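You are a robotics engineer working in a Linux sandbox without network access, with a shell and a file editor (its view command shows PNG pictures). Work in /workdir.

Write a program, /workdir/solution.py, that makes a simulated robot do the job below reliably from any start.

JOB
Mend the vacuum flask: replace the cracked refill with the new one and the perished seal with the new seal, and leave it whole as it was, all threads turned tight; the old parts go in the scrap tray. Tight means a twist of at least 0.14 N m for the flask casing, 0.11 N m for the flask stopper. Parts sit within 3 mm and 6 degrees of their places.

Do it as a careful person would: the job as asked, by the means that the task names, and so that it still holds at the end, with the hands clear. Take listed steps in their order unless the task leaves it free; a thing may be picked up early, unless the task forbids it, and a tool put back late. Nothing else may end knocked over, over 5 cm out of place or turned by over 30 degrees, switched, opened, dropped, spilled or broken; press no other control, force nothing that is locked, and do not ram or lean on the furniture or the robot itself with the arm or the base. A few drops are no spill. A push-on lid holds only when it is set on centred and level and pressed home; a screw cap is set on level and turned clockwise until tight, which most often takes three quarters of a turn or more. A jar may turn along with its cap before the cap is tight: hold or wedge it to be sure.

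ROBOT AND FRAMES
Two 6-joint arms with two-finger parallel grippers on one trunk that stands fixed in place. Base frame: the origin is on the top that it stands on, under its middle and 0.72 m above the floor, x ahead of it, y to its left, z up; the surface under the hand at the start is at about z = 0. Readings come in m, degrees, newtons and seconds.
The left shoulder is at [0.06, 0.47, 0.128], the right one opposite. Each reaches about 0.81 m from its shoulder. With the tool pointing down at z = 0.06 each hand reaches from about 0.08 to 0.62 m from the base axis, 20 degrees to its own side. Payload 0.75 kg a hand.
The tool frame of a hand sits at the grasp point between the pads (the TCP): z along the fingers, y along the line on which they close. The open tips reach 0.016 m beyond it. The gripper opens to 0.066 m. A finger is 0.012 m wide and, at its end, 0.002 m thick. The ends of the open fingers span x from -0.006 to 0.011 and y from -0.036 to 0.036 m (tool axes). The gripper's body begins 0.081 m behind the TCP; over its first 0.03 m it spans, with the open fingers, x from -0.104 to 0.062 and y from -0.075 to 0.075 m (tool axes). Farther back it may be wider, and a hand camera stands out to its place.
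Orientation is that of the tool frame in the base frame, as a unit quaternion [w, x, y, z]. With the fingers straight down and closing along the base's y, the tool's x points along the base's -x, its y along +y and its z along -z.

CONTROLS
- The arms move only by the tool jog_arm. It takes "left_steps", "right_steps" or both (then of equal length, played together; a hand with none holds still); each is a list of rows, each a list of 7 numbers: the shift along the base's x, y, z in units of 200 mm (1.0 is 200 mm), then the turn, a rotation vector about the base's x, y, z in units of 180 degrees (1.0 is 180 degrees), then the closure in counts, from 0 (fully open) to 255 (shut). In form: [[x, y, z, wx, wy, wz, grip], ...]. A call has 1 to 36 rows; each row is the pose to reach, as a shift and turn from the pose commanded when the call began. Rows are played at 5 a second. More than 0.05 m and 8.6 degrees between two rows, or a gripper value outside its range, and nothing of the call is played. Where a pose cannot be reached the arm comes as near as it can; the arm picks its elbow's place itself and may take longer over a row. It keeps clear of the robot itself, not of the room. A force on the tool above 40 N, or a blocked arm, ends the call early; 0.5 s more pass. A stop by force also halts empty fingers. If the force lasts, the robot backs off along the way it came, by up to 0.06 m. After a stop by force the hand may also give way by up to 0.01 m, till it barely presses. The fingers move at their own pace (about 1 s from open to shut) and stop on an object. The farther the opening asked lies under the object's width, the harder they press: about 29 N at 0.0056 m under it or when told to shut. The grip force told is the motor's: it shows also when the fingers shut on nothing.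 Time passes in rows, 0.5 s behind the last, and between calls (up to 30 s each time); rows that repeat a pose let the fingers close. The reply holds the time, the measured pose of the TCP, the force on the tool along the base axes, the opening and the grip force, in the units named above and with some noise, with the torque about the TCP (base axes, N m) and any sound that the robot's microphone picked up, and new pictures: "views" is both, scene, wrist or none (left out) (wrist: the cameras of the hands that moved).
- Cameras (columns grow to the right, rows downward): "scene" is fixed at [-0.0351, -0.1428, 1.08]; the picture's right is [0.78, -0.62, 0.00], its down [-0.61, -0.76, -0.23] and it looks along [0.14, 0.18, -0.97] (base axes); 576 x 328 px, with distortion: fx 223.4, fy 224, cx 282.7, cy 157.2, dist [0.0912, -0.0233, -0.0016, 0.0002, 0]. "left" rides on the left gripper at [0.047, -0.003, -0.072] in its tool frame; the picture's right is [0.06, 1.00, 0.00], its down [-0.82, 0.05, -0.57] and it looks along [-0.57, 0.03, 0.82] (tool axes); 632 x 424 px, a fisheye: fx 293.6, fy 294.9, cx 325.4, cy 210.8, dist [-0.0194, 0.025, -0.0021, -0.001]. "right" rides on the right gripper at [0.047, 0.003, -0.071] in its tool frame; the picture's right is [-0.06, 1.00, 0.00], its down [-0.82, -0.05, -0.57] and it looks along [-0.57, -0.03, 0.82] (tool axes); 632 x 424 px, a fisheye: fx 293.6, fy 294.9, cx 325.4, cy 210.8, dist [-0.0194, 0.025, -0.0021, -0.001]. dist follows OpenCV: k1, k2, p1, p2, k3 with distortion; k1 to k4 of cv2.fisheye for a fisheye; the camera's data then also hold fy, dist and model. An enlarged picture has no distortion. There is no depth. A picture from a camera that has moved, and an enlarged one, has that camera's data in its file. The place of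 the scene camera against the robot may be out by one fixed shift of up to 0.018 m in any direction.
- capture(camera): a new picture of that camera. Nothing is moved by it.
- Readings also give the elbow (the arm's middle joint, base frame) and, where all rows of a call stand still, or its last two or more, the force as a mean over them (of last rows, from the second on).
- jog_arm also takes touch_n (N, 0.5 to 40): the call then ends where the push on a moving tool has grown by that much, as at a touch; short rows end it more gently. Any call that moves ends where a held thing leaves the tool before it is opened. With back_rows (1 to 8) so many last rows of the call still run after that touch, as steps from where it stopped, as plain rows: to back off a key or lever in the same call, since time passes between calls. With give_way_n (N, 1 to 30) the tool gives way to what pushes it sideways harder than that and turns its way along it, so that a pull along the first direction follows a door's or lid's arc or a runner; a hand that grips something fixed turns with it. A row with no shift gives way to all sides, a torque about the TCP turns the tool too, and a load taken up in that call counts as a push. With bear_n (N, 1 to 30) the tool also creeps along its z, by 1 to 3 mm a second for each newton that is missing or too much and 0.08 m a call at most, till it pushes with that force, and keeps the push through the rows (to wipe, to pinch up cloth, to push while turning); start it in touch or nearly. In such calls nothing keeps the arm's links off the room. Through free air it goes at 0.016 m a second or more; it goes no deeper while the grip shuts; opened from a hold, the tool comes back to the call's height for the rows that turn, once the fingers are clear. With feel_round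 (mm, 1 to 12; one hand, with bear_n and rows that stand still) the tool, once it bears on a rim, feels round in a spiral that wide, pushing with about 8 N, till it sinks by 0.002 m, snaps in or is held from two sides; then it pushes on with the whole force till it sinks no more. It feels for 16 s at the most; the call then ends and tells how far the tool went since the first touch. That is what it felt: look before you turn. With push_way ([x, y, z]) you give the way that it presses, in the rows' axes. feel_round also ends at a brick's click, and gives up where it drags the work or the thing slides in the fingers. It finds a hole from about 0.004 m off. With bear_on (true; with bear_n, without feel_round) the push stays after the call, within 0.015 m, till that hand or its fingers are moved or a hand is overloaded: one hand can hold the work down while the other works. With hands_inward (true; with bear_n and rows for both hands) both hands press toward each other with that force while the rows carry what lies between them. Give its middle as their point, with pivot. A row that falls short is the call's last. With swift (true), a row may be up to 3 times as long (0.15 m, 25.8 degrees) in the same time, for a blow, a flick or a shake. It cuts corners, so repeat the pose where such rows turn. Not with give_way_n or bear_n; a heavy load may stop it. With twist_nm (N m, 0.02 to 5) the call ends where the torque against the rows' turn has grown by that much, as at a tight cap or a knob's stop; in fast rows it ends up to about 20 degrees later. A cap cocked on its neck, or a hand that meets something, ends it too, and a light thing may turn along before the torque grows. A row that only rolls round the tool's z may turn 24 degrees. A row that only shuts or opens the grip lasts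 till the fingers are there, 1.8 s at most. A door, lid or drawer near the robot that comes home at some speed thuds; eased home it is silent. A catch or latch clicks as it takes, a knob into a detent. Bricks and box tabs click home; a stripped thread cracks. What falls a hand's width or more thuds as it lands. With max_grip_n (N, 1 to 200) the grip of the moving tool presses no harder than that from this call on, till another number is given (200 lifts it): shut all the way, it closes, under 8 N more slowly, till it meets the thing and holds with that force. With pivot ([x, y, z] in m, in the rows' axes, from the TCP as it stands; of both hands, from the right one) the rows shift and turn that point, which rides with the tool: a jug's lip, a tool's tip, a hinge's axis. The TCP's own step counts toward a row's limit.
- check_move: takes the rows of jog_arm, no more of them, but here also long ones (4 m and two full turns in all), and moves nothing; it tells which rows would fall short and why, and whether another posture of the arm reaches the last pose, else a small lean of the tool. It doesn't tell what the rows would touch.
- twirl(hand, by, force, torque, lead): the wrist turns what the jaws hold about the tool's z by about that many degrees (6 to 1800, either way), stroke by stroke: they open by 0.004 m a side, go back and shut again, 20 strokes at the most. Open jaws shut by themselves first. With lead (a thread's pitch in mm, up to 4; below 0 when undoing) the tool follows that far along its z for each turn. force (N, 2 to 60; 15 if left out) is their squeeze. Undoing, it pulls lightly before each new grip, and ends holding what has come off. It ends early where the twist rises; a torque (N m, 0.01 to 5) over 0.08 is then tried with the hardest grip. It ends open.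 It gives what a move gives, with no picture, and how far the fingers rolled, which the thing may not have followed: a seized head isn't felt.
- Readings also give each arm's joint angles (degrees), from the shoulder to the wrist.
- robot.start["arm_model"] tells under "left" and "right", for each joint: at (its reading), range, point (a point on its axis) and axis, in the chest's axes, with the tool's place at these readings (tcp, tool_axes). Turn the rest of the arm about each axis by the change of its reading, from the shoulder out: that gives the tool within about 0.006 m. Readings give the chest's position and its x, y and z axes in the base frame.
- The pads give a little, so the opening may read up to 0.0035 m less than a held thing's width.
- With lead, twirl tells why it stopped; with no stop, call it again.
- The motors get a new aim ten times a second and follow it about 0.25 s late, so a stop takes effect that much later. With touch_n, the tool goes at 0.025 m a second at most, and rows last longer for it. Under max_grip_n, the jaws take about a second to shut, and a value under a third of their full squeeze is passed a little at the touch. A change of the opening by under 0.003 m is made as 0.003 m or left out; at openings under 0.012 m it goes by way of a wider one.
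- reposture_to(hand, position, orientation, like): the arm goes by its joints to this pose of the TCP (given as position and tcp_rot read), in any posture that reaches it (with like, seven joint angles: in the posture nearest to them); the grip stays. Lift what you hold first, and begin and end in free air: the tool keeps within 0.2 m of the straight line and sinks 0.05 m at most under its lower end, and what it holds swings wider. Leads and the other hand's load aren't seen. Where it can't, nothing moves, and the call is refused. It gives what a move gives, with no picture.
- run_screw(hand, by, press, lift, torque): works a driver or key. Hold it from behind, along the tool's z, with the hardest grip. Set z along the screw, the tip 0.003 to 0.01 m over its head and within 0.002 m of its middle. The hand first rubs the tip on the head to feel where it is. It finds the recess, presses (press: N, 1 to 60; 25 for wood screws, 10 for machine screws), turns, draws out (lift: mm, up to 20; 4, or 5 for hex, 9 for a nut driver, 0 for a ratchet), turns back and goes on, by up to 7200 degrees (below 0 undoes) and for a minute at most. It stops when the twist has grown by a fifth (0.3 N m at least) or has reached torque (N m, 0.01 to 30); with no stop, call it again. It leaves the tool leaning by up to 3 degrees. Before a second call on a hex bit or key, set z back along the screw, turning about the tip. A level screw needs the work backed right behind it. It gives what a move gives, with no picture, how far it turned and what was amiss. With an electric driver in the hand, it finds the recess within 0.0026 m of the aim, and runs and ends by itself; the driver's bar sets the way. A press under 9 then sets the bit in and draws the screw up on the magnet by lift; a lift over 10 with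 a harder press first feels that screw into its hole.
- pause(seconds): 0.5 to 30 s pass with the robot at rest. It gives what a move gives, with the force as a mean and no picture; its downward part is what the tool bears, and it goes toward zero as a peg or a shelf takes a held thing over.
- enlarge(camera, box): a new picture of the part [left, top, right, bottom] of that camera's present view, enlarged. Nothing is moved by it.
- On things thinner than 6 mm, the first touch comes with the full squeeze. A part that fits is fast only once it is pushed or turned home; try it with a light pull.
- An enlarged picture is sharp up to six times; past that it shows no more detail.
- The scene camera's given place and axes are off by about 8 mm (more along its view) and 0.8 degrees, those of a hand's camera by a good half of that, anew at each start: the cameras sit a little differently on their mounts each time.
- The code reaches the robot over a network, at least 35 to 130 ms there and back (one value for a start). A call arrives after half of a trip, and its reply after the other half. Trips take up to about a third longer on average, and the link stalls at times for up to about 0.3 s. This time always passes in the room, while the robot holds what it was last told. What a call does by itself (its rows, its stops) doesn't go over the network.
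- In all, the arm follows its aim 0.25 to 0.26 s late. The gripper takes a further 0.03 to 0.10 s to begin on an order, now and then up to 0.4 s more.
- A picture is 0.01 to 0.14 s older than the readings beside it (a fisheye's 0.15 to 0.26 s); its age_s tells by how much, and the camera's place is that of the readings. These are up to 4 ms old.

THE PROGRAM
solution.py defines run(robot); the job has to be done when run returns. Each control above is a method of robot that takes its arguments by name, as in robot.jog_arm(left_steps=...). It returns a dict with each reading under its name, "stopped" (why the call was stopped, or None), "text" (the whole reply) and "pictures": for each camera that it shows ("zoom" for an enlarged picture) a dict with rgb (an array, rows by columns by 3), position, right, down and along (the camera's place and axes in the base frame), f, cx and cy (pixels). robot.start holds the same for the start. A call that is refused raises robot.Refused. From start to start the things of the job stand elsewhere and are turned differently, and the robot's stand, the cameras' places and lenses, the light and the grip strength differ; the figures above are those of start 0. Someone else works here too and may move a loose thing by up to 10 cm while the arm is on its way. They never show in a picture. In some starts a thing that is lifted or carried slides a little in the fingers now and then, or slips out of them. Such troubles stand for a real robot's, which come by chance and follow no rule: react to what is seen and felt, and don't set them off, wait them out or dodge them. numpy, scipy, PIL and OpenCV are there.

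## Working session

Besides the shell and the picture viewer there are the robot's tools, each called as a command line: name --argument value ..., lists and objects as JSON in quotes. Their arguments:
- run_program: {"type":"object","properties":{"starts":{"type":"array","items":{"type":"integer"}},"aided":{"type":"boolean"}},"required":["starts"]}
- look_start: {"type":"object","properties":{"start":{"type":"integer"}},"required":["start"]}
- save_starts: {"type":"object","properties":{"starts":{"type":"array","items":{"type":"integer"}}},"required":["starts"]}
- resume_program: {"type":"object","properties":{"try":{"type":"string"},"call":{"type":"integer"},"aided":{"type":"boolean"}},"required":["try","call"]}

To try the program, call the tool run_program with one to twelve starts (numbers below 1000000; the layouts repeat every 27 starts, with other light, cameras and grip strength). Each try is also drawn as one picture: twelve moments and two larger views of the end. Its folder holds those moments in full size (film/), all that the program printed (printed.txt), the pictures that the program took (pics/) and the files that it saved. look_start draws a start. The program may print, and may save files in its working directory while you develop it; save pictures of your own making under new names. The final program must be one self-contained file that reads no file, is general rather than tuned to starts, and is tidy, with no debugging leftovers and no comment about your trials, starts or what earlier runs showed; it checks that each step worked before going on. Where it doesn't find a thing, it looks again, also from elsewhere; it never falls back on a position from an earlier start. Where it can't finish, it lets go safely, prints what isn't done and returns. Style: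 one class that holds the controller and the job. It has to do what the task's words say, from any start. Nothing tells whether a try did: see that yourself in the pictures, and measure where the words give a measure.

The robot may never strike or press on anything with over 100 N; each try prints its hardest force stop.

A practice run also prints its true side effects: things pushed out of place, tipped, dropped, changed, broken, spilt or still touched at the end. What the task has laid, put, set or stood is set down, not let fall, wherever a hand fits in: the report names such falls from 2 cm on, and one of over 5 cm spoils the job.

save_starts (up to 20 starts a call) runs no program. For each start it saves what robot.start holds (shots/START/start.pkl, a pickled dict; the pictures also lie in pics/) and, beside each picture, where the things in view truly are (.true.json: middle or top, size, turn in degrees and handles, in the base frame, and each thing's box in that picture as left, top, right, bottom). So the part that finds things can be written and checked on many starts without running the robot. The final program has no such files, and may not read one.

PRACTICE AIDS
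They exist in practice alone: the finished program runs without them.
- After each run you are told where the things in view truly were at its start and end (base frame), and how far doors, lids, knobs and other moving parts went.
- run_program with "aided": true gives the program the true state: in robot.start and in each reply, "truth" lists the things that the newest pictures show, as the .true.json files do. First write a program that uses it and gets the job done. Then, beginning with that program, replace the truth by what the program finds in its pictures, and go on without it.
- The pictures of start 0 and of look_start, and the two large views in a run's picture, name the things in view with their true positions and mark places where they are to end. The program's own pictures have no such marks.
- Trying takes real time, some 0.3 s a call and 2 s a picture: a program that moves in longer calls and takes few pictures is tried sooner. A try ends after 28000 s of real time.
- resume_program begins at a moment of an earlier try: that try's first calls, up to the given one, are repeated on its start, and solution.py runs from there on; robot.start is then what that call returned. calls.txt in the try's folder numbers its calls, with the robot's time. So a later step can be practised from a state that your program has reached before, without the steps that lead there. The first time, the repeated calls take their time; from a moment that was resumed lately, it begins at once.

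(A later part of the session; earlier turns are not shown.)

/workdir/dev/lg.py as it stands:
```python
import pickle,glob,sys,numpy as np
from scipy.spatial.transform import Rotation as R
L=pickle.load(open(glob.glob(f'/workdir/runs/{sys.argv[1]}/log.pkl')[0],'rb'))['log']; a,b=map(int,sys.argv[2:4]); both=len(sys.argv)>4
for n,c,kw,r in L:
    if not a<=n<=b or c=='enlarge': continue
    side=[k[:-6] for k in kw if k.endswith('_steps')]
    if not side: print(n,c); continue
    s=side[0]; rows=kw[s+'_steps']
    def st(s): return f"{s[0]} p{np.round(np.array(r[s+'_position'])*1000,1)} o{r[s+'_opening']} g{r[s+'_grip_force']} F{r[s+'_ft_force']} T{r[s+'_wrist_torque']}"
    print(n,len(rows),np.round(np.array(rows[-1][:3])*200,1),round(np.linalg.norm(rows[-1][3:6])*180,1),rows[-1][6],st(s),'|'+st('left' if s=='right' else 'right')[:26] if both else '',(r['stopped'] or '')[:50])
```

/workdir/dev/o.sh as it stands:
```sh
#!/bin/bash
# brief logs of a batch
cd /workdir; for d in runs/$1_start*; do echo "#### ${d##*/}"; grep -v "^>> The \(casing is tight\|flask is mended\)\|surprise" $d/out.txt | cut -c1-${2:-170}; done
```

run_program --starts '[468,469,470,471,472,473,474,475,476,477,478,479]' --aided true

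```text
start 468: the program ran to its end; ended at 960 s after 763 calls; force stops 0; side effects: none; picture: runs/092_start468/film.png
truly, at the start (base frame, m): flask foot middle [0.138, -0.079, 0.018], turned -59.0 degrees; new refill middle [0.025, -0.116, 0.073], turned 119.0 degrees; new seal middle [0.237, -0.302, 0.006], turned -56.0 degrees; flask casing middle [0.138, -0.079, 0.103], turned -59.0 degrees; flask cup middle [0.138, -0.079, 0.179], turned -59.0 degrees; scrap tray top [0.11, 0.174, 0.004], turned -100.0 degrees; mug middle [0.55, -0.37, 0.048], turned 110.0 degrees; leaflet middle [0.362, 0.062, 0.133], turned -93.0 degrees
truly, at the end (base frame, m): flask foot middle [0.118, -0.283, 0.018], turned -65.0 degrees; new refill middle [0.118, -0.282, 0.085], turned 132.0 degrees; new seal middle [0.118, -0.282, 0.155], turned 54.0 degrees; flask casing middle [0.118, -0.283, 0.103], turned -31.0 degrees; flask cup middle [0.118, -0.283, 0.179], turned -31.0 degrees; cracked refill middle [0.111, 0.157, 0.028], turned -99.0 degrees; perished seal middle [0.118, 0.212, 0.01], turned -56.0 degrees; scrap tray top [0.11, 0.172, 0.004], turned -100.0 degrees; scrap tray middle [0.11, 0.172, 0.015], turned -100.0 degrees; mug middle [0.55, -0.37, 0.048], turned 110.0 degrees
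The casing is tight at 0.46 N m.
The flask is mended.

start 469: the program ran to its end; ended at 1077 s after 833 calls; force stops 0; side effects: none; picture: runs/092_start469/film.png
truly, at the start (base frame, m): flask foot middle [0.103, -0.04, 0.018], turned -86.0 degrees; new refill middle [0.2, -0.203, 0.073], turned -79.0 degrees; new seal middle [0.11, -0.149, 0.006], turned -33.0 degrees; flask casing middle [0.103, -0.04, 0.103], turned -86.0 degrees; flask cup middle [0.103, -0.04, 0.179], turned -86.0 degrees; scrap tray top [0.082, 0.187, 0.004], turned 0.0 degrees; scrap tray middle [0.082, 0.187, 0.015], turned 0.0 degrees; leaflet middle [0.512, 0.258, 0.133], turned -86.0 degrees; mug middle [0.55, -0.17, 0.048], turned 110.0 degrees
truly, at the end (base frame, m): flask foot middle [0.272, -0.098, 0.018], turned -111.0 degrees; new refill middle [0.272, -0.098, 0.085], turned -19.0 degrees; new seal middle [0.272, -0.098, 0.155], turned -3.0 degrees; flask casing middle [0.272, -0.098, 0.103], turned -91.0 degrees; flask cup middle [0.272, -0.098, 0.179], turned -91.0 degrees; cracked refill middle [0.112, 0.186, 0.028], turned -176.0 degrees; perished seal middle [0.055, 0.186, 0.01], turned 149.0 degrees; scrap tray top [0.082, 0.183, 0.004], turned 0.0 degrees; leaflet middle [0.512, 0.258, 0.133], turned -86.0 degrees; scrap tray middle [0.082, 0.183, 0.015], turned 0.0 degrees; carton of flask cups middle [0.54, -0.4, 0.045], turned -85.0 degrees
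Looking for the scrap tray.
Looking for the scrap tray.
scrap_old_refill: the cracked refill has slipped from the fingers
The cracked refill has left the left hand.
Looking for the cracked refill.
The casing is tight at 0.51 N m.
The flask is mended.

start 470: the program ran to its end; ended at 1179 s after 946 calls; force stops 0; side effects: none; picture: runs/092_start470/film.png
truly, at the start (base frame, m): flask foot middle [0.046, -0.279, 0.018], turned -87.0 degrees; new refill middle [0.039, -0.199, 0.073], turned 20.0 degrees; new seal middle [0.138, -0.166, 0.006], turned -5.0 degrees; flask casing middle [0.046, -0.279, 0.103], turned -87.0 degrees; flask cup middle [0.046, -0.279, 0.179], turned -87.0 degrees; scrap tray top [0.05, 0.226, 0.004], turned -67.0 degrees; leaflet middle [0.312, 0.273, 0.133], turned -86.0 degrees; carton of flask cups middle [0.49, -0.45, 0.045], turned -85.0 degrees; mug middle [0.5, -0.22, 0.048], turned 110.0 degrees
truly, at the end (base frame, m): flask foot middle [0.334, -0.141, 0.018], turned -140.0 degrees; new refill middle [0.334, -0.141, 0.085], turned 66.0 degrees; new seal middle [0.334, -0.141, 0.155], turned -40.0 degrees; flask casing middle [0.334, -0.141, 0.103], turned -100.0 degrees; flask cup middle [0.334, -0.141, 0.179], turned -100.0 degrees; cracked refill middle [0.049, 0.24, 0.028], turned -66.0 degrees; perished seal middle [0.072, 0.189, 0.01], turned 38.0 degrees; scrap tray top [0.05, 0.226, 0.004], turned -67.0 degrees; leaflet middle [0.312, 0.273, 0.133], turned -86.0 degrees; carton of flask cups middle [0.49, -0.45, 0.045], turned -85.0 degrees; scrap tray middle [0.05, 0.226, 0.015], turned -67.0 degrees; mug middle [0.5, -0.22, 0.048], turned 110.0 degrees
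Looking for the perished seal.
scrap_old_seal: the left hand can't reach its aim
The casing is tight at 0.50 N m.
The flask is mended.

start 471: the program ran to its end; ended at 1056 s after 831 calls; force stops 0; side effects: none; picture: runs/092_start471/film.png
truly, at the start (base frame, m): flask foot middle [0.184, 0.002, 0.018], turned -108.0 degrees; new refill middle [0.042, -0.175, 0.073], turned 62.0 degrees; new seal middle [0.091, 0.046, 0.006], turned -54.0 degrees; flask casing middle [0.184, 0.002, 0.103], turned -108.0 degrees; flask cup middle [0.184, 0.002, 0.179], turned -108.0 degrees; scrap tray top [0.095, 0.198, 0.004], turned -91.0 degrees; leaflet middle [0.375, 0.255, 0.133], turned -94.0 degrees; carton of flask cups middle [0.54, -0.5, 0.045], turned -85.0 degrees; scrap tray middle [0.095, 0.198, 0.015], turned -91.0 degrees; mug middle [0.55, -0.27, 0.048], turned 110.0 degrees
truly, at the end (base frame, m): flask foot middle [0.206, -0.114, 0.018], turned -115.0 degrees; new refill middle [0.206, -0.114, 0.085], turned 72.0 degrees; new seal middle [0.206, -0.114, 0.155], turned 121.0 degrees; flask casing middle [0.206, -0.114, 0.103], turned -101.0 degrees; flask cup middle [0.206, -0.114, 0.179], turned -101.0 degrees; cracked refill middle [0.101, 0.18, 0.028], turned 88.0 degrees; perished seal middle [0.102, 0.233, 0.01], turned 87.0 degrees; scrap tray top [0.095, 0.197, 0.004], turned -91.0 degrees; leaflet middle [0.375, 0.255, 0.133], turned -94.0 degrees; scrap tray middle [0.095, 0.197, 0.015], turned -91.0 degrees
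Looking for the scrap tray.
Looking for the scrap tray.
The casing is tight at 0.41 N m.
The flask is mended.

start 472: the program ran to its end; ended at 926 s after 704 calls; force stops 0; side effects: none; picture: runs/092_start472/film.png
truly, at the start (base frame, m): flask foot middle [0.0, -0.149, 0.018], turned -116.0 degrees; new refill middle [-0.084, -0.269, 0.073], turned 163.0 degrees; new seal middle [0.026, -0.296, 0.006], turned 175.0 degrees; flask casing middle [0.0, -0.149, 0.103], turned -116.0 degrees; flask cup middle [0.0, -0.149, 0.179], turned -116.0 degrees; scrap tray top [0.02, 0.174, 0.004], turned -90.0 degrees; mug middle [0.45, -0.37, 0.048], turned 110.0 degrees; carton of flask cups middle [0.44, -0.6, 0.045], turned -85.0 degrees; leaflet middle [0.315, 0.093, 0.133], turned -98.0 degrees
truly, at the end (base frame, m): flask foot middle [0.183, -0.278, 0.018], turned -143.0 degrees; new refill middle [0.182, -0.278, 0.085], turned 150.0 degrees; new seal middle [0.182, -0.278, 0.155], turned -153.0 degrees; flask casing middle [0.183, -0.278, 0.103], turned -106.0 degrees; flask cup middle [0.183, -0.278, 0.179], turned -106.0 degrees; cracked refill middle [0.027, 0.163, 0.028], turned 89.0 degrees; perished seal middle [0.028, 0.213, 0.01], turned -123.0 degrees; scrap tray top [0.02, 0.173, 0.004], turned -90.0 degrees; mug middle [0.45, -0.37, 0.048], turned 110.0 degrees; carton of flask cups middle [0.44, -0.6, 0.045], turned -85.0 degrees; leaflet middle [0.315, 0.093, 0.133], turned -98.0 degrees
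The casing is tight at 0.57 N m.
The flask is mended.

start 473: the program ran to its end; ended at 1231 s after 944 calls; force stops 0; side effects: none; picture: runs/092_start473/film.png
truly, at the start (base frame, m): flask foot middle [0.117, -0.073, 0.018], turned 136.0 degrees; new refill middle [0.083, 0.262, 0.073], turned -173.0 degrees; new seal middle [0.157, 0.093, 0.006], turned -124.0 degrees; flask casing middle [0.117, -0.073, 0.103], turned 136.0 degrees; flask cup middle [0.117, -0.073, 0.179], turned 136.0 degrees; scrap tray top [-0.001, -0.239, 0.004], turned 102.0 degrees
truly, at the end (base frame, m): flask foot middle [0.17, 0.047, 0.018], turned 120.0 degrees; flask casing middle [0.17, 0.047, 0.103], turned 88.0 degrees; flask cup middle [0.17, 0.047, 0.179], turned 88.0 degrees; cracked refill middle [-0.007, -0.23, 0.027], turned 102.0 degrees; perished seal middle [0.005, -0.278, 0.01], turned 71.0 degrees; scrap tray top [-0.001, -0.239, 0.004], turned 102.0 degrees; scrap tray middle [-0.001, -0.239, 0.015], turned 102.0 degrees
Looking for the scrap tray.
Looking for the scrap tray.
put_casing_on: the casing meets the seal
The casing is tight at 0.46 N m.
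The flask is mended.

start 474: the program ran to its end; ended at 1077 s after 841 calls; force stops 0; side effects: none; picture: runs/092_start474/film.png
truly, at the start (base frame, m): flask foot middle [0.122, 0.013, 0.018], turned -50.0 degrees; new refill middle [0.24, -0.399, 0.073], turned -93.0 degrees; new seal middle [0.002, -0.289, 0.006], turned -177.0 degrees; flask casing middle [0.122, 0.013, 0.103], turned -50.0 degrees; flask cup middle [0.122, 0.013, 0.179], turned -50.0 degrees; scrap tray top [0.078, 0.221, 0.004], turned -92.0 degrees; leaflet middle [0.454, 0.192, 0.133], turned -82.0 degrees; carton of flask cups middle [0.54, -0.6, 0.045], turned -85.0 degrees; mug middle [0.55, -0.37, 0.048], turned 110.0 degrees; scrap tray middle [0.078, 0.221, 0.015], turned -92.0 degrees
truly, at the end (base frame, m): flask foot middle [0.183, -0.085, 0.018], turned -63.0 degrees; new refill middle [0.183, -0.085, 0.085], turned -12.0 degrees; new seal middle [0.183, -0.085, 0.155], turned 172.0 degrees; flask casing middle [0.183, -0.085, 0.103], turned -17.0 degrees; flask cup middle [0.183, -0.085, 0.179], turned -17.0 degrees; cracked refill middle [0.081, 0.196, 0.028], turned 91.0 degrees; perished seal middle [0.097, 0.259, 0.01], turned 56.0 degrees; scrap tray top [0.079, 0.221, 0.004], turned -92.0 degrees; leaflet middle [0.454, 0.192, 0.133], turned -82.0 degrees; scrap tray middle [0.079, 0.221, 0.015], turned -92.0 degrees
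pull_old_seal: stopped in row 1 (right hand): the held thing left the tool; the commanded pose is now the measured one
The perished seal has left the right hand.
Looking for the scrap tray.
Looking for the scrap tray.
The casing is tight at 0.53 N m.
The flask is mended.

start 475: the program ran to its end; ended at 1050 s after 819 calls; force stops 0; side effects: none; picture: runs/092_start475/film.png
truly, at the start (base frame, m): flask foot middle [0.167, 0.01, 0.018], turned -32.0 degrees; new refill middle [0.149, -0.287, 0.073], turned 69.0 degrees; new seal middle [0.011, -0.101, 0.006], turned 132.0 degrees; flask casing middle [0.167, 0.01, 0.103], turned -32.0 degrees; flask cup middle [0.167, 0.01, 0.179], turned -32.0 degrees; scrap tray top [0.14, 0.177, 0.004], turned -99.0 degrees; leaflet middle [0.396, 0.365, 0.133], turned -86.0 degrees; carton of flask cups middle [0.54, -0.5, 0.045], turned -85.0 degrees; scrap tray middle [0.14, 0.177, 0.015], turned -99.0 degrees; mug middle [0.55, -0.27, 0.048], turned 110.0 degrees
truly, at the end (base frame, m): flask foot middle [0.196, -0.123, 0.018], turned -42.0 degrees; new refill middle [0.196, -0.123, 0.085], turned 105.0 degrees; new seal middle [0.196, -0.123, 0.155], turned 64.0 degrees; flask casing middle [0.196, -0.123, 0.103], turned -17.0 degrees; flask cup middle [0.196, -0.123, 0.179], turned -17.0 degrees; cracked refill middle [0.141, 0.159, 0.028], turned 85.0 degrees; perished seal middle [0.146, 0.218, 0.01], turned 108.0 degrees; scrap tray top [0.14, 0.177, 0.004], turned -99.0 degrees; leaflet middle [0.396, 0.365, 0.133], turned -86.0 degrees; scrap tray middle [0.14, 0.177, 0.015], turned -99.0 degrees; carton of flask cups middle [0.54, -0.5, 0.045], turned -85.0 degrees
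Looking for the scrap tray.
Looking for the scrap tray.
The casing is tight at 0.35 N m.
The flask is mended.

start 476: the program ran to its end; ended at 947 s after 788 calls; force stops 0; side effects: none; picture: runs/092_start476/film.png
truly, at the start (base frame, m): flask foot middle [0.053, -0.114, 0.018], turned -67.0 degrees; new refill middle [0.018, -0.256, 0.073], turned 46.0 degrees; new seal middle [0.31, -0.213, 0.006], turned -158.0 degrees; flask casing middle [0.053, -0.114, 0.103], turned -67.0 degrees; flask cup middle [0.053, -0.114, 0.179], turned -67.0 degrees; scrap tray top [0.12, 0.199, 0.004], turned -121.0 degrees; mug middle [0.55, -0.27, 0.048], turned 110.0 degrees; leaflet middle [0.443, 0.186, 0.133], turned -98.0 degrees; carton of flask cups middle [0.54, -0.5, 0.045], turned -85.0 degrees
truly, at the end (base frame, m): flask foot middle [0.227, -0.132, 0.018], turned -94.0 degrees; new refill middle [0.226, -0.132, 0.085], turned 57.0 degrees; new seal middle [0.226, -0.132, 0.155], turned -55.0 degrees; flask casing middle [0.227, -0.132, 0.103], turned -66.0 degrees; flask cup middle [0.227, -0.132, 0.179], turned -66.0 degrees; cracked refill middle [0.134, 0.216, 0.028], turned 60.0 degrees; perished seal middle [0.105, 0.171, 0.01], turned -158.0 degrees; scrap tray top [0.12, 0.199, 0.004], turned -121.0 degrees; leaflet middle [0.443, 0.186, 0.133], turned -98.0 degrees; scrap tray middle [0.12, 0.199, 0.015], turned -121.0 degrees; carton of flask cups middle [0.54, -0.5, 0.045], turned -85.0 degrees
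The casing is tight at 0.41 N m.
The flask is mended.

start 477: the program ran to its end; ended at 1051 s after 882 calls; force stops 0; side effects: none; picture: runs/092_start477/film.png
truly, at the start (base frame, m): flask foot middle [0.024, 0.216, 0.018], turned 137.0 degrees; new refill middle [0.132, 0.21, 0.073], turned 118.0 degrees; new seal middle [0.19, 0.381, 0.006], turned -68.0 degrees; flask casing middle [0.024, 0.216, 0.103], turned 137.0 degrees; flask cup middle [0.024, 0.216, 0.179], turned 137.0 degrees; scrap tray top [0.114, -0.222, 0.004], turned 101.0 degrees; scrap tray middle [0.114, -0.222, 0.015], turned 101.0 degrees
truly, at the end (base frame, m): flask foot middle [0.213, 0.127, 0.018], turned 171.0 degrees; new refill middle [0.212, 0.127, 0.085], turned 96.0 degrees; new seal middle [0.213, 0.127, 0.155], turned -100.0 degrees; flask casing middle [0.213, 0.127, 0.103], turned -159.0 degrees; flask cup middle [0.213, 0.127, 0.179], turned -159.0 degrees; cracked refill middle [0.114, -0.24, 0.028], turned -76.0 degrees; perished seal middle [0.099, -0.189, 0.01], turned -150.0 degrees; scrap tray top [0.114, -0.221, 0.004], turned 101.0 degrees; scrap tray middle [0.114, -0.221, 0.015], turned 101.0 degrees
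The casing is tight at 0.54 N m.
The flask is mended.

start 478: the program ran to its end; ended at 1075 s after 882 calls; force stops 0; side effects: none; picture: runs/092_start478/film.png
truly, at the start (base frame, m): flask foot middle [0.118, -0.031, 0.018], turned -107.0 degrees; new refill middle [0.212, -0.064, 0.073], turned 64.0 degrees; new seal middle [0.059, -0.116, 0.006], turned -112.0 degrees; flask casing middle [0.118, -0.031, 0.103], turned -107.0 degrees; flask cup middle [0.118, -0.031, 0.179], turned -107.0 degrees; scrap tray top [0.076, 0.212, 0.004], turned -87.0 degrees; leaflet middle [0.435, 0.118, 0.133], turned -80.0 degrees; carton of flask cups middle [0.54, -0.5, 0.045], turned -85.0 degrees; scrap tray middle [0.076, 0.212, 0.015], turned -87.0 degrees; mug middle [0.55, -0.27, 0.048], turned 110.0 degrees
truly, at the end (base frame, m): flask foot middle [0.213, -0.19, 0.018], turned -147.0 degrees; new refill middle [0.213, -0.189, 0.085], turned 53.0 degrees; new seal middle [0.213, -0.189, 0.155], turned 174.0 degrees; flask casing middle [0.213, -0.19, 0.103], turned -128.0 degrees; flask cup middle [0.213, -0.19, 0.179], turned -128.0 degrees; cracked refill middle [0.082, 0.232, 0.028], turned -83.0 degrees; perished seal middle [0.087, 0.183, 0.01], turned 60.0 degrees; scrap tray top [0.076, 0.212, 0.004], turned -87.0 degrees; scrap tray middle [0.076, 0.212, 0.015], turned -87.0 degrees; leaflet middle [0.435, 0.118, 0.133], turned -80.0 degrees; carton of flask cups middle [0.54, -0.5, 0.045], turned -85.0 degrees
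scrap_old_seal: stopped in row 10 (left hand): the held thing left the tool; the commanded pose is now the measured one
The perished seal has left the left hand.
Looking for the perished seal.
The casing is tight at 0.39 N m.
The flask is mended.

start 479: the program ran to its end; ended at 298 s after 208 calls; force stops 4, the hardest at 50 N; side effects: vac casing is still touched; vac cup is still touched; picture: runs/092_start479/film.png
truly, at the start (base frame, m): flask foot middle [0.1, 0.137, 0.018], turned 79.0 degrees; new refill middle [0.016, 0.228, 0.073], turned -55.0 degrees; new seal middle [0.208, 0.229, 0.006], turned 34.0 degrees; flask casing middle [0.1, 0.137, 0.103], turned 79.0 degrees; flask cup middle [0.1, 0.137, 0.179], turned 79.0 degrees; scrap tray top [0.019, -0.228, 0.004], turned 51.0 degrees
truly, at the end (base frame, m): flask foot middle [0.101, 0.138, 0.018], turned 78.0 degrees; new refill middle [0.016, 0.227, 0.073], turned -56.0 degrees; new seal middle [0.208, 0.229, 0.006], turned 34.0 degrees; flask casing middle [0.054, 0.223, 0.224], turned 49.0 degrees; flask cup middle [0.061, 0.229, 0.299], turned 49.0 degrees; cracked refill middle [0.101, 0.138, 0.085], turned 78.0 degrees; perished seal middle [0.101, 0.138, 0.155], turned 78.0 degrees; scrap tray top [0.019, -0.228, 0.004], turned 51.0 degrees; scrap tray middle [0.019, -0.228, 0.015], turned 51.0 degrees
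park_casing: stopped in row 17 (left hand): the force on the tool passed its limit at 49 N (the readings are from after the stop); the commanded pose is now the measured one
park_casing: stopped in row 3 (left hand): the force on the tool passed its limit at 50 N (the readings are from after the stop); the commanded pose is now the measured one
park_casing: stopped in row 3 (left hand): the force on the tool passed its limit at 49 N (the readings are from after the stop); the commanded pose is now the measured one
park_casing: stopped in row 3 (left hand): the force on the tool passed its limit at 48 N (the readings are from after the stop); the commanded pose is now the measured one
set_loads_down: there is no room to set the casing down
```

```bash
cd /workdir; dev/o.sh 092 170 | grep -v "stage new refill\|travel ended off\|^| look"
```

```text
#### 092_start468
   [123] fit r CASING 0.61 off [1.1 1.5 0.5] tilt [-0.2  0.6]
   !! [338] REFUSED reposture_to it found no way there; nothing moved
   !! [339] REFUSED reposture_to it found no way there; nothing moved
   !! [340] REFUSED reposture_to it found no way there; nothing moved
   !! [341] REFUSED reposture_to it found no way there; nothing moved
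   !! [342] REFUSED reposture_to it found no way there; nothing moved
   !! [343] REFUSED reposture_to it found no way there; nothing moved
   !! [345] REFUSED reposture_to it found no way there; nothing moved
   !! [346] REFUSED reposture_to it found no way there; nothing moved
   !! [347] REFUSED reposture_to it found no way there; nothing moved
   !! [348] REFUSED reposture_to it found no way there; nothing moved
   !! [349] REFUSED reposture_to it found no way there; nothing moved
   !! [350] REFUSED reposture_to it found no way there; nothing moved
   !! [354] REFUSED reposture_to it found no way there; nothing moved
   !! [355] REFUSED reposture_to it found no way there; nothing moved
   !! [356] REFUSED reposture_to it found no way there; nothing moved
   !! [357] REFUSED reposture_to it found no way there; nothing moved
   !! [358] REFUSED reposture_to it found no way there; nothing moved
   !! [359] REFUSED reposture_to it found no way there; nothing moved
#### 092_start469
   [369] rim missing 30 of 163
>> Looking for the scrap tray.
   [382] rim missing 31 of 157
>> Looking for the scrap tray.
>> scrap_old_refill: the cracked refill has slipped from the fingers
   [403] at lower_in_tray < <genexpr> < lay_in_tray < scrap_old_refill
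>> The cracked refill has left the left hand.
>> Looking for the cracked refill.
#### 092_start470
   !! [401] REFUSED reposture_to it found no way there; nothing moved
   !! [402] REFUSED reposture_to it found no way there; nothing moved
   !! [403] REFUSED reposture_to it found no way there; nothing moved
   !! [404] REFUSED reposture_to it found no way there; nothing moved
   !! [405] REFUSED reposture_to it found no way there; nothing moved
   !! [406] REFUSED reposture_to it found no way there; nothing moved
   !! [408] REFUSED reposture_to it found no way there; nothing moved
   !! [409] REFUSED reposture_to it found no way there; nothing moved
   !! [410] REFUSED reposture_to it found no way there; nothing moved
   !! [411] REFUSED reposture_to it found no way there; nothing moved
   !! [412] REFUSED reposture_to it found no way there; nothing moved
   !! [413] REFUSED reposture_to it found no way there; nothing moved
   ~~ [453] perished seal moved [0.163, -0.232, 0.006] [0.11, -0.255, 0.006] tilt 0
   [454] fit l OLD_SEAL 0.02 off [-8.  -5.9  2.2] tilt [0.2 0.5]
   [454] fit l OLD_SEAL 0.03 off [-38.5 -24.    9.5] tilt [2.9 2.4]
>> Looking for the perished seal.
   peak perished seal [ 285.  -312.5    0. ] 0.08
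   peak perished seal [ 310. -420.    0.] 0.07
   [474] first branch out [ 122.2 -242.7   42. ] [85. nan nan nan nan nan]
>> scrap_old_seal: the left hand can't reach its aim
   [474] at travel < travel < find < take_for_scrap < scrap_old_seal
#### 092_start471
   [444] rim missing 44 of 94
>> Looking for the scrap tray.
   [458] rim missing 42 of 95
>> Looking for the scrap tray.
#### 092_start472
#### 092_start473
   [479] rim missing 28 of 229
>> Looking for the scrap tray.
   [494] rim missing 27 of 229
>> Looking for the scrap tray.
   ~~ [539] flask foot moved [0.056, 0.144, 0.018] [0.077, 0.191, 0.018] tilt 0
   [540] fit l FOOT 0.05 off [-1.9 -1.1 -1. ] tilt [0.2 0.4]
   [733] slid? CASING best 0.90 0.95 1.82 off [-19.2  16.3 -39.9] swing 8
>> put_casing_on: the casing meets the seal
   [743] at put_casing_on
   [750] slid? CASING best 0.82 0.68 1.34 off [-6.2 -1.6  5.7] swing 4
   [771] fit l CASING 0.24 off [-0.4 11.8  0.1] tilt [-0.2 -0.5]
#### 092_start474
   !! [314] jog_arm ['stopped in row 1 (right hand): the held thing left the tool; the commanded pose is now the measured one']
>> pull_old_seal: stopped in row 1 (right hand): the held thing left the tool; the commanded pose is now the measured one
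   [314] at play < nudge < glide < go_straight < lift_off < pass_on < pull_old_seal
>> The perished seal has left the right hand.
   [323] stage perished seal [0.86 0.46]
   [437] rim missing 93 of 192
>> Looking for the scrap tray.
   [450] rim missing 99 of 189
>> Looking for the scrap tray.
#### 092_start475
   [152] fit r CASING 0.46 off [1.4 1.2 1. ] tilt [-0.2  0.1]
   [296] route right gap 2 to [  99.7 -125.1  131.6]
   [385] route left gap 0 to [141.3 160.5  77.3]
   [453] rim missing 32 of 198
>> Looking for the scrap tray.
   [466] rim missing 24 of 199
>> Looking for the scrap tray.
   [654] route right gap 2 to [ 195.4 -125.1  295.1]
   [676] load l sees CASING 0.74 0.51 off [-2.  -4.9 -0.4] tilt [0.1 1.7] was [-0.1  0. ]
#### 092_start476
#### 092_start477
   !! [357] REFUSED reposture_to it found no way there; nothing moved
   !! [358] REFUSED reposture_to it found no way there; nothing moved
   !! [359] REFUSED reposture_to it found no way there; nothing moved
   !! [360] REFUSED reposture_to it found no way there; nothing moved
   !! [361] REFUSED reposture_to it found no way there; nothing moved
   !! [362] REFUSED reposture_to it found no way there; nothing moved
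   !! [364] REFUSED reposture_to it found no way there; nothing moved
   !! [365] REFUSED reposture_to it found no way there; nothing moved
   !! [366] REFUSED reposture_to it found no way there; nothing moved
   !! [367] REFUSED reposture_to it found no way there; nothing moved
   !! [368] REFUSED reposture_to it found no way there; nothing moved
   !! [369] REFUSED reposture_to it found no way there; nothing moved
   [473] rim missing 8 of 89
   !! [596] jog_arm ["left hand out of reach, approached as far as the arm can: row 1 (row 1: the arm would meet the robot's body; s"]
   !! [597] jog_arm ["left hand out of reach, approached as far as the arm can: row 1 (row 1: the arm would meet the robot's body; s"]
   !! [598] jog_arm ["left hand out of reach, approached as far as the arm can: row 1 (row 1: the arm would meet the robot's body; s"]
   !! [599] jog_arm ["left hand out of reach, approached as far as the arm can: row 1 (row 1: the arm would meet the robot's body; s"]
   !! [600] jog_arm ["left hand out of reach, approached as far as the arm can: row 1 (row 1: the arm would meet the robot's body; s"]
   !! [601] jog_arm ["left hand out of reach, approached as far as the arm can: row 1 (row 1: the arm would meet the robot's body; s"]
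   [703] load r sees CASING 0.67 0.60 off [ 0.1  3.  -1.7] tilt [-0.7  0.7] was [-0.1  0.2]
   [719] load r sees CASING 0.68 0.60 off [ 0.8 -0.9  0.1] tilt [-0.5  0.1] was [-0.2 -0.1]
#### 092_start478
   !! [475] jog_arm ['heard: thud', 'stopped in row 10 (left hand): the held thing left the tool; the commanded pose is now the measured one']
>> scrap_old_seal: stopped in row 10 (left hand): the held thing left the tool; the commanded pose is now the measured one
   [475] at play < follow < travel < travel < over_tray < make_sure_of_tray < lay_in_tray < scrap_old_seal
>> The perished seal has left the left hand.
>> Looking for the perished seal.
#### 092_start479
   [43] fit l FLASK 0.33 off [ 2.8 -5.2 -3.3] tilt [-0.1  1.1]
   !! [197] jog_arm ['stopped in row 17 (left hand): the force on the tool passed its limit at 49 N (the readings are from after the']
>> park_casing: stopped in row 17 (left hand): the force on the tool passed its limit at 49 N (the readings are from after the stop); the commanded pose is now the measur
   [197] at play < follow < travel < travel < bring < set_down < put_aside < park_casing
   !! [199] jog_arm ['stopped in row 3 (left hand): the force on the tool passed its limit at 50 N (the readings are from after the ']
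>> park_casing: stopped in row 3 (left hand): the force on the tool passed its limit at 50 N (the readings are from after the stop); the commanded pose is now the measure
   [199] at play < follow < travel < travel < bring < set_down < put_aside < park_casing
   !! [201] jog_arm ['stopped in row 3 (left hand): the force on the tool passed its limit at 49 N (the readings are from after the ']
>> park_casing: stopped in row 3 (left hand): the force on the tool passed its limit at 49 N (the readings are from after the stop); the commanded pose is now the measure
   [201] at play < follow < travel < travel < bring < set_down < put_aside < park_casing
   !! [203] jog_arm ['stopped in row 3 (left hand): the force on the tool passed its limit at 48 N (the readings are from after the ']
>> park_casing: stopped in row 3 (left hand): the force on the tool passed its limit at 48 N (the readings are from after the stop); the commanded pose is now the measure
   [203] at play < follow < travel < travel < bring < set_down < put_aside < park_casing
>> set_loads_down: there is no room to set the casing down
   [208] at choose_spot < put_aside < set_loads_down
```

View /workdir/runs/092_start479/film.png

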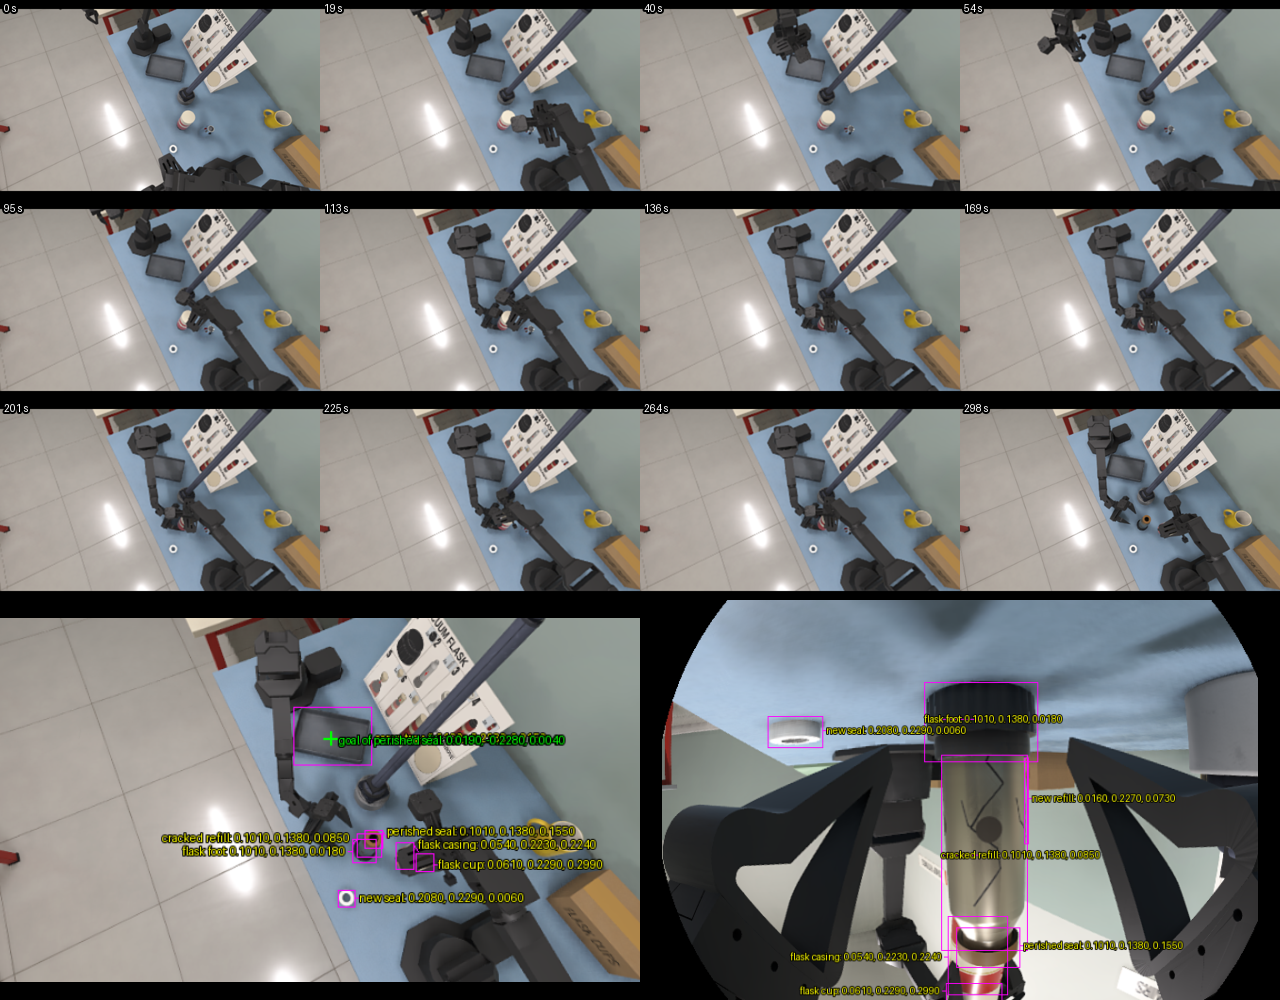

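```bash
cd /workdir; python3 dev/lg.py 092_start479 190 208 | cut -c1-220; grep -v peak runs/092_start479/more.txt | sed -n '1,30p' | cut -c1-200; grep peak runs/092_start479/more.txt | head -20
```

```text
190 3 [-2.7  0.3 19.4] 0.6 255 l p[ 94.  134.1 227.1] o0.0605 g32.7 F[0.3, 0.2, -3.7] T[-0.09, 0.06, 0.02]  
191 3 [ 0.4 -1.3 15.7] 1.2 255 l p[ 92.4 134.2 250. ] o0.0605 g32.4 F[-0.7, 3.7, -3.6] T[-0.1, -0.05, 0.02]  
192 3 [ 3.4 -0.1 17. ] 0.9 255 l p[ 94.3 133.8 267. ] o0.0605 g32.5 F[-1.1, 3.6, -4.5] T[-0.11, 0.0, -0.04]  
193 3 [ 0.1 -0.4 19.8] 0.2 255 l p[ 95.1 133.3 287.5] o0.0605 g33.4 F[-0.2, 4.5, -5.3] T[-0.14, 0.02, -0.01]  
194 3 [-1.4 -0.4 19. ] 0.4 255 l p[ 95.2 132.1 306.7] o0.0605 g31.9 F[-0.3, 4.3, -5.5] T[-0.14, 0.04, 0.0]  
195 pause
197 20 [ -51.5  101.4 -159.7] 68.2 255 l p[ 48.3 219.9 250.9] o0.0607 g32.9 F[1.4, 1.4, 3.1] T[-0.01, 0.21, -0.06]  stopped in row 17 (left hand): the force on the to
198 pause
199 6 [  -4.5   13.5 -103.9] 3.3 255 l p[ 48.3 222.1 251.7] o0.0607 g32.7 F[1.1, 2.7, -0.4] T[-0.04, 0.1, -0.06]  stopped in row 3 (left hand): the force on the too
200 pause
201 6 [  -4.6   11.3 -104.7] 5.1 255 l p[ 47.3 220.9 253.4] o0.0607 g33.1 F[0.9, 1.4, -2.0] T[-0.14, 0.05, 0.01]  stopped in row 3 (left hand): the force on the too
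202 pause
203 6 [  -3.7   12.5 -106.2] 7.0 255 l p[ 46.8 219.3 254. ] o0.0607 g33.2 F[1.2, 1.3, -2.9] T[-0.15, 0.05, -0.05]  stopped in row 3 (left hand): the force on the too
204 pause
205 2 [0. 0. 0.] 0.0 0 r p[ 91.1 132.9  15. ] o0.066 g0.0 F[-0.1, 0.6, -0.3] T[-0.01, -0.04, 0.01]  
206 3 [ 14.5 -17.9  15.2] 0.4 0 r p[104.4 115.5  20.7] o0.066 g0.2 F[2.4, 5.8, -4.1] T[-0.01, -0.06, -0.11]  
207 3 [ 11.3 -18.9  10.2] 0.4 0 r p[115.5  96.2  32.7] o0.066 g0.1 F[1.4, 5.4, -2.4] T[0.01, -0.1, -0.06]  
208 3 [ 12.5 -17.7   6.2] 0.3 0 r p[128.5  79.3  39.6] o0.066 g0.0 F[1.3, 4.6, -3.2] T[0.02, -0.08, -0.14]  
== saved look_around at call 40 t=60.0
   T flask foot [0.1, 0.137, 0.018] yaw 79.0 tilt 0 [0.0, 0.036]
   T new refill [0.016, 0.228, 0.073] yaw -55.0 tilt 0 [0.0, 0.145]
   T new seal [0.208, 0.229, 0.006] yaw 34.0 tilt 0 [0.0, 0.012]
   T flask casing [0.1, 0.137, 0.103] yaw 79.0 tilt 0 [0.024, 0.182]
   T flask cup [0.1, 0.137, 0.179] yaw 79.0 tilt 0 [0.155, 0.203]
   [43] fit l FLASK 0.33 off [ 2.8 -5.2 -3.3] tilt [-0.1  1.1]
   [43] fit l FLASK 0.91 off [ 5.2 -8.4  9.5] tilt [-1.2  2.7]
   [46] fit l FLASK 0.88 off [ 0.1  0.3 -0.1] tilt [0.1 0. ]
   [49] fit r FLASK 0.89 off [-5.2  3.3  7.9] tilt [ 0.6 -0.8]
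   [53] fit r FLASK 0.95 off [-0.3  0.5  0.3] tilt [ 0.1 -0. ]
[57] grip r p=[106.1 142.5  13.1] z=[-26.7  41.8] F=[-1.4, -6.1, 1.7] T=[0.05, -0.02, -0.1] o=0.061 gf=32.9
   [61] casing edge 23.7
== saved grip_flask at call 61 t=113.3
   T flask foot [0.1, 0.139, 0.018] yaw 78.0 tilt 0 [0.0, 0.036]
   T new refill [0.016, 0.228, 0.073] yaw -55.0 tilt 0 [0.0, 0.145]
   T new seal [0.208, 0.229, 0.006] yaw 34.0 tilt 0 [0.0, 0.012]
   T flask casing [0.1, 0.139, 0.103] yaw 78.0 tilt 0 [0.024, 0.182]
   T flask cup [0.1, 0.139, 0.179] yaw 78.0 tilt 0 [0.155, 0.203]
   [63] casing edge 23.8
   [66] casing edge 23.8
   [70] fit l CASING 0.96 off [-0.3  2.2  0.1] tilt [ 0.1 -0. ]
   [81] middle 0.93 off [0.1 2.9] base z 24.2 tilt [-0.1 -0.1] hand [-0.4  0.2 -0.2]
   [86] casing edge 24.4
   [89] middle 0.90 off [0.4 4.1] base z 24.9 tilt [-0.2  0. ] hand [-0.7 -0.2  2.2]
   [94] casing edge 25.0
   [97] middle 0.84 off [0.2 4.1] base z 25.4 tilt [-0.1  0. ] hand [-1.7  0.6 -0.9]
   [102] casing edge 25.6
   [105] middle 0.85 off [-0.1  4.3] base z 25.8 tilt [-0.1  0.1] hand [-1.  -0.9 -0.2]
   [111] casing edge 26.2
   peak flask [125.  137.5   0. ] 0.21
   peak flask [ 82.5 110.    0. ] 0.07
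   peak flask [232.5 580.    0. ] 0.04
   peak new seal [207.5 227.5   0. ] 0.36
   peak new seal [-30.  377.5   0. ] 0.05
   peak new seal [110.  282.5   0. ] 0.03
   peak new refill [-135. -130.    0.] 0.25
   peak new refill [ -80.  -137.5    0. ] 0.22
   peak new refill [ 215.  -502.5    0. ] 0.2
```

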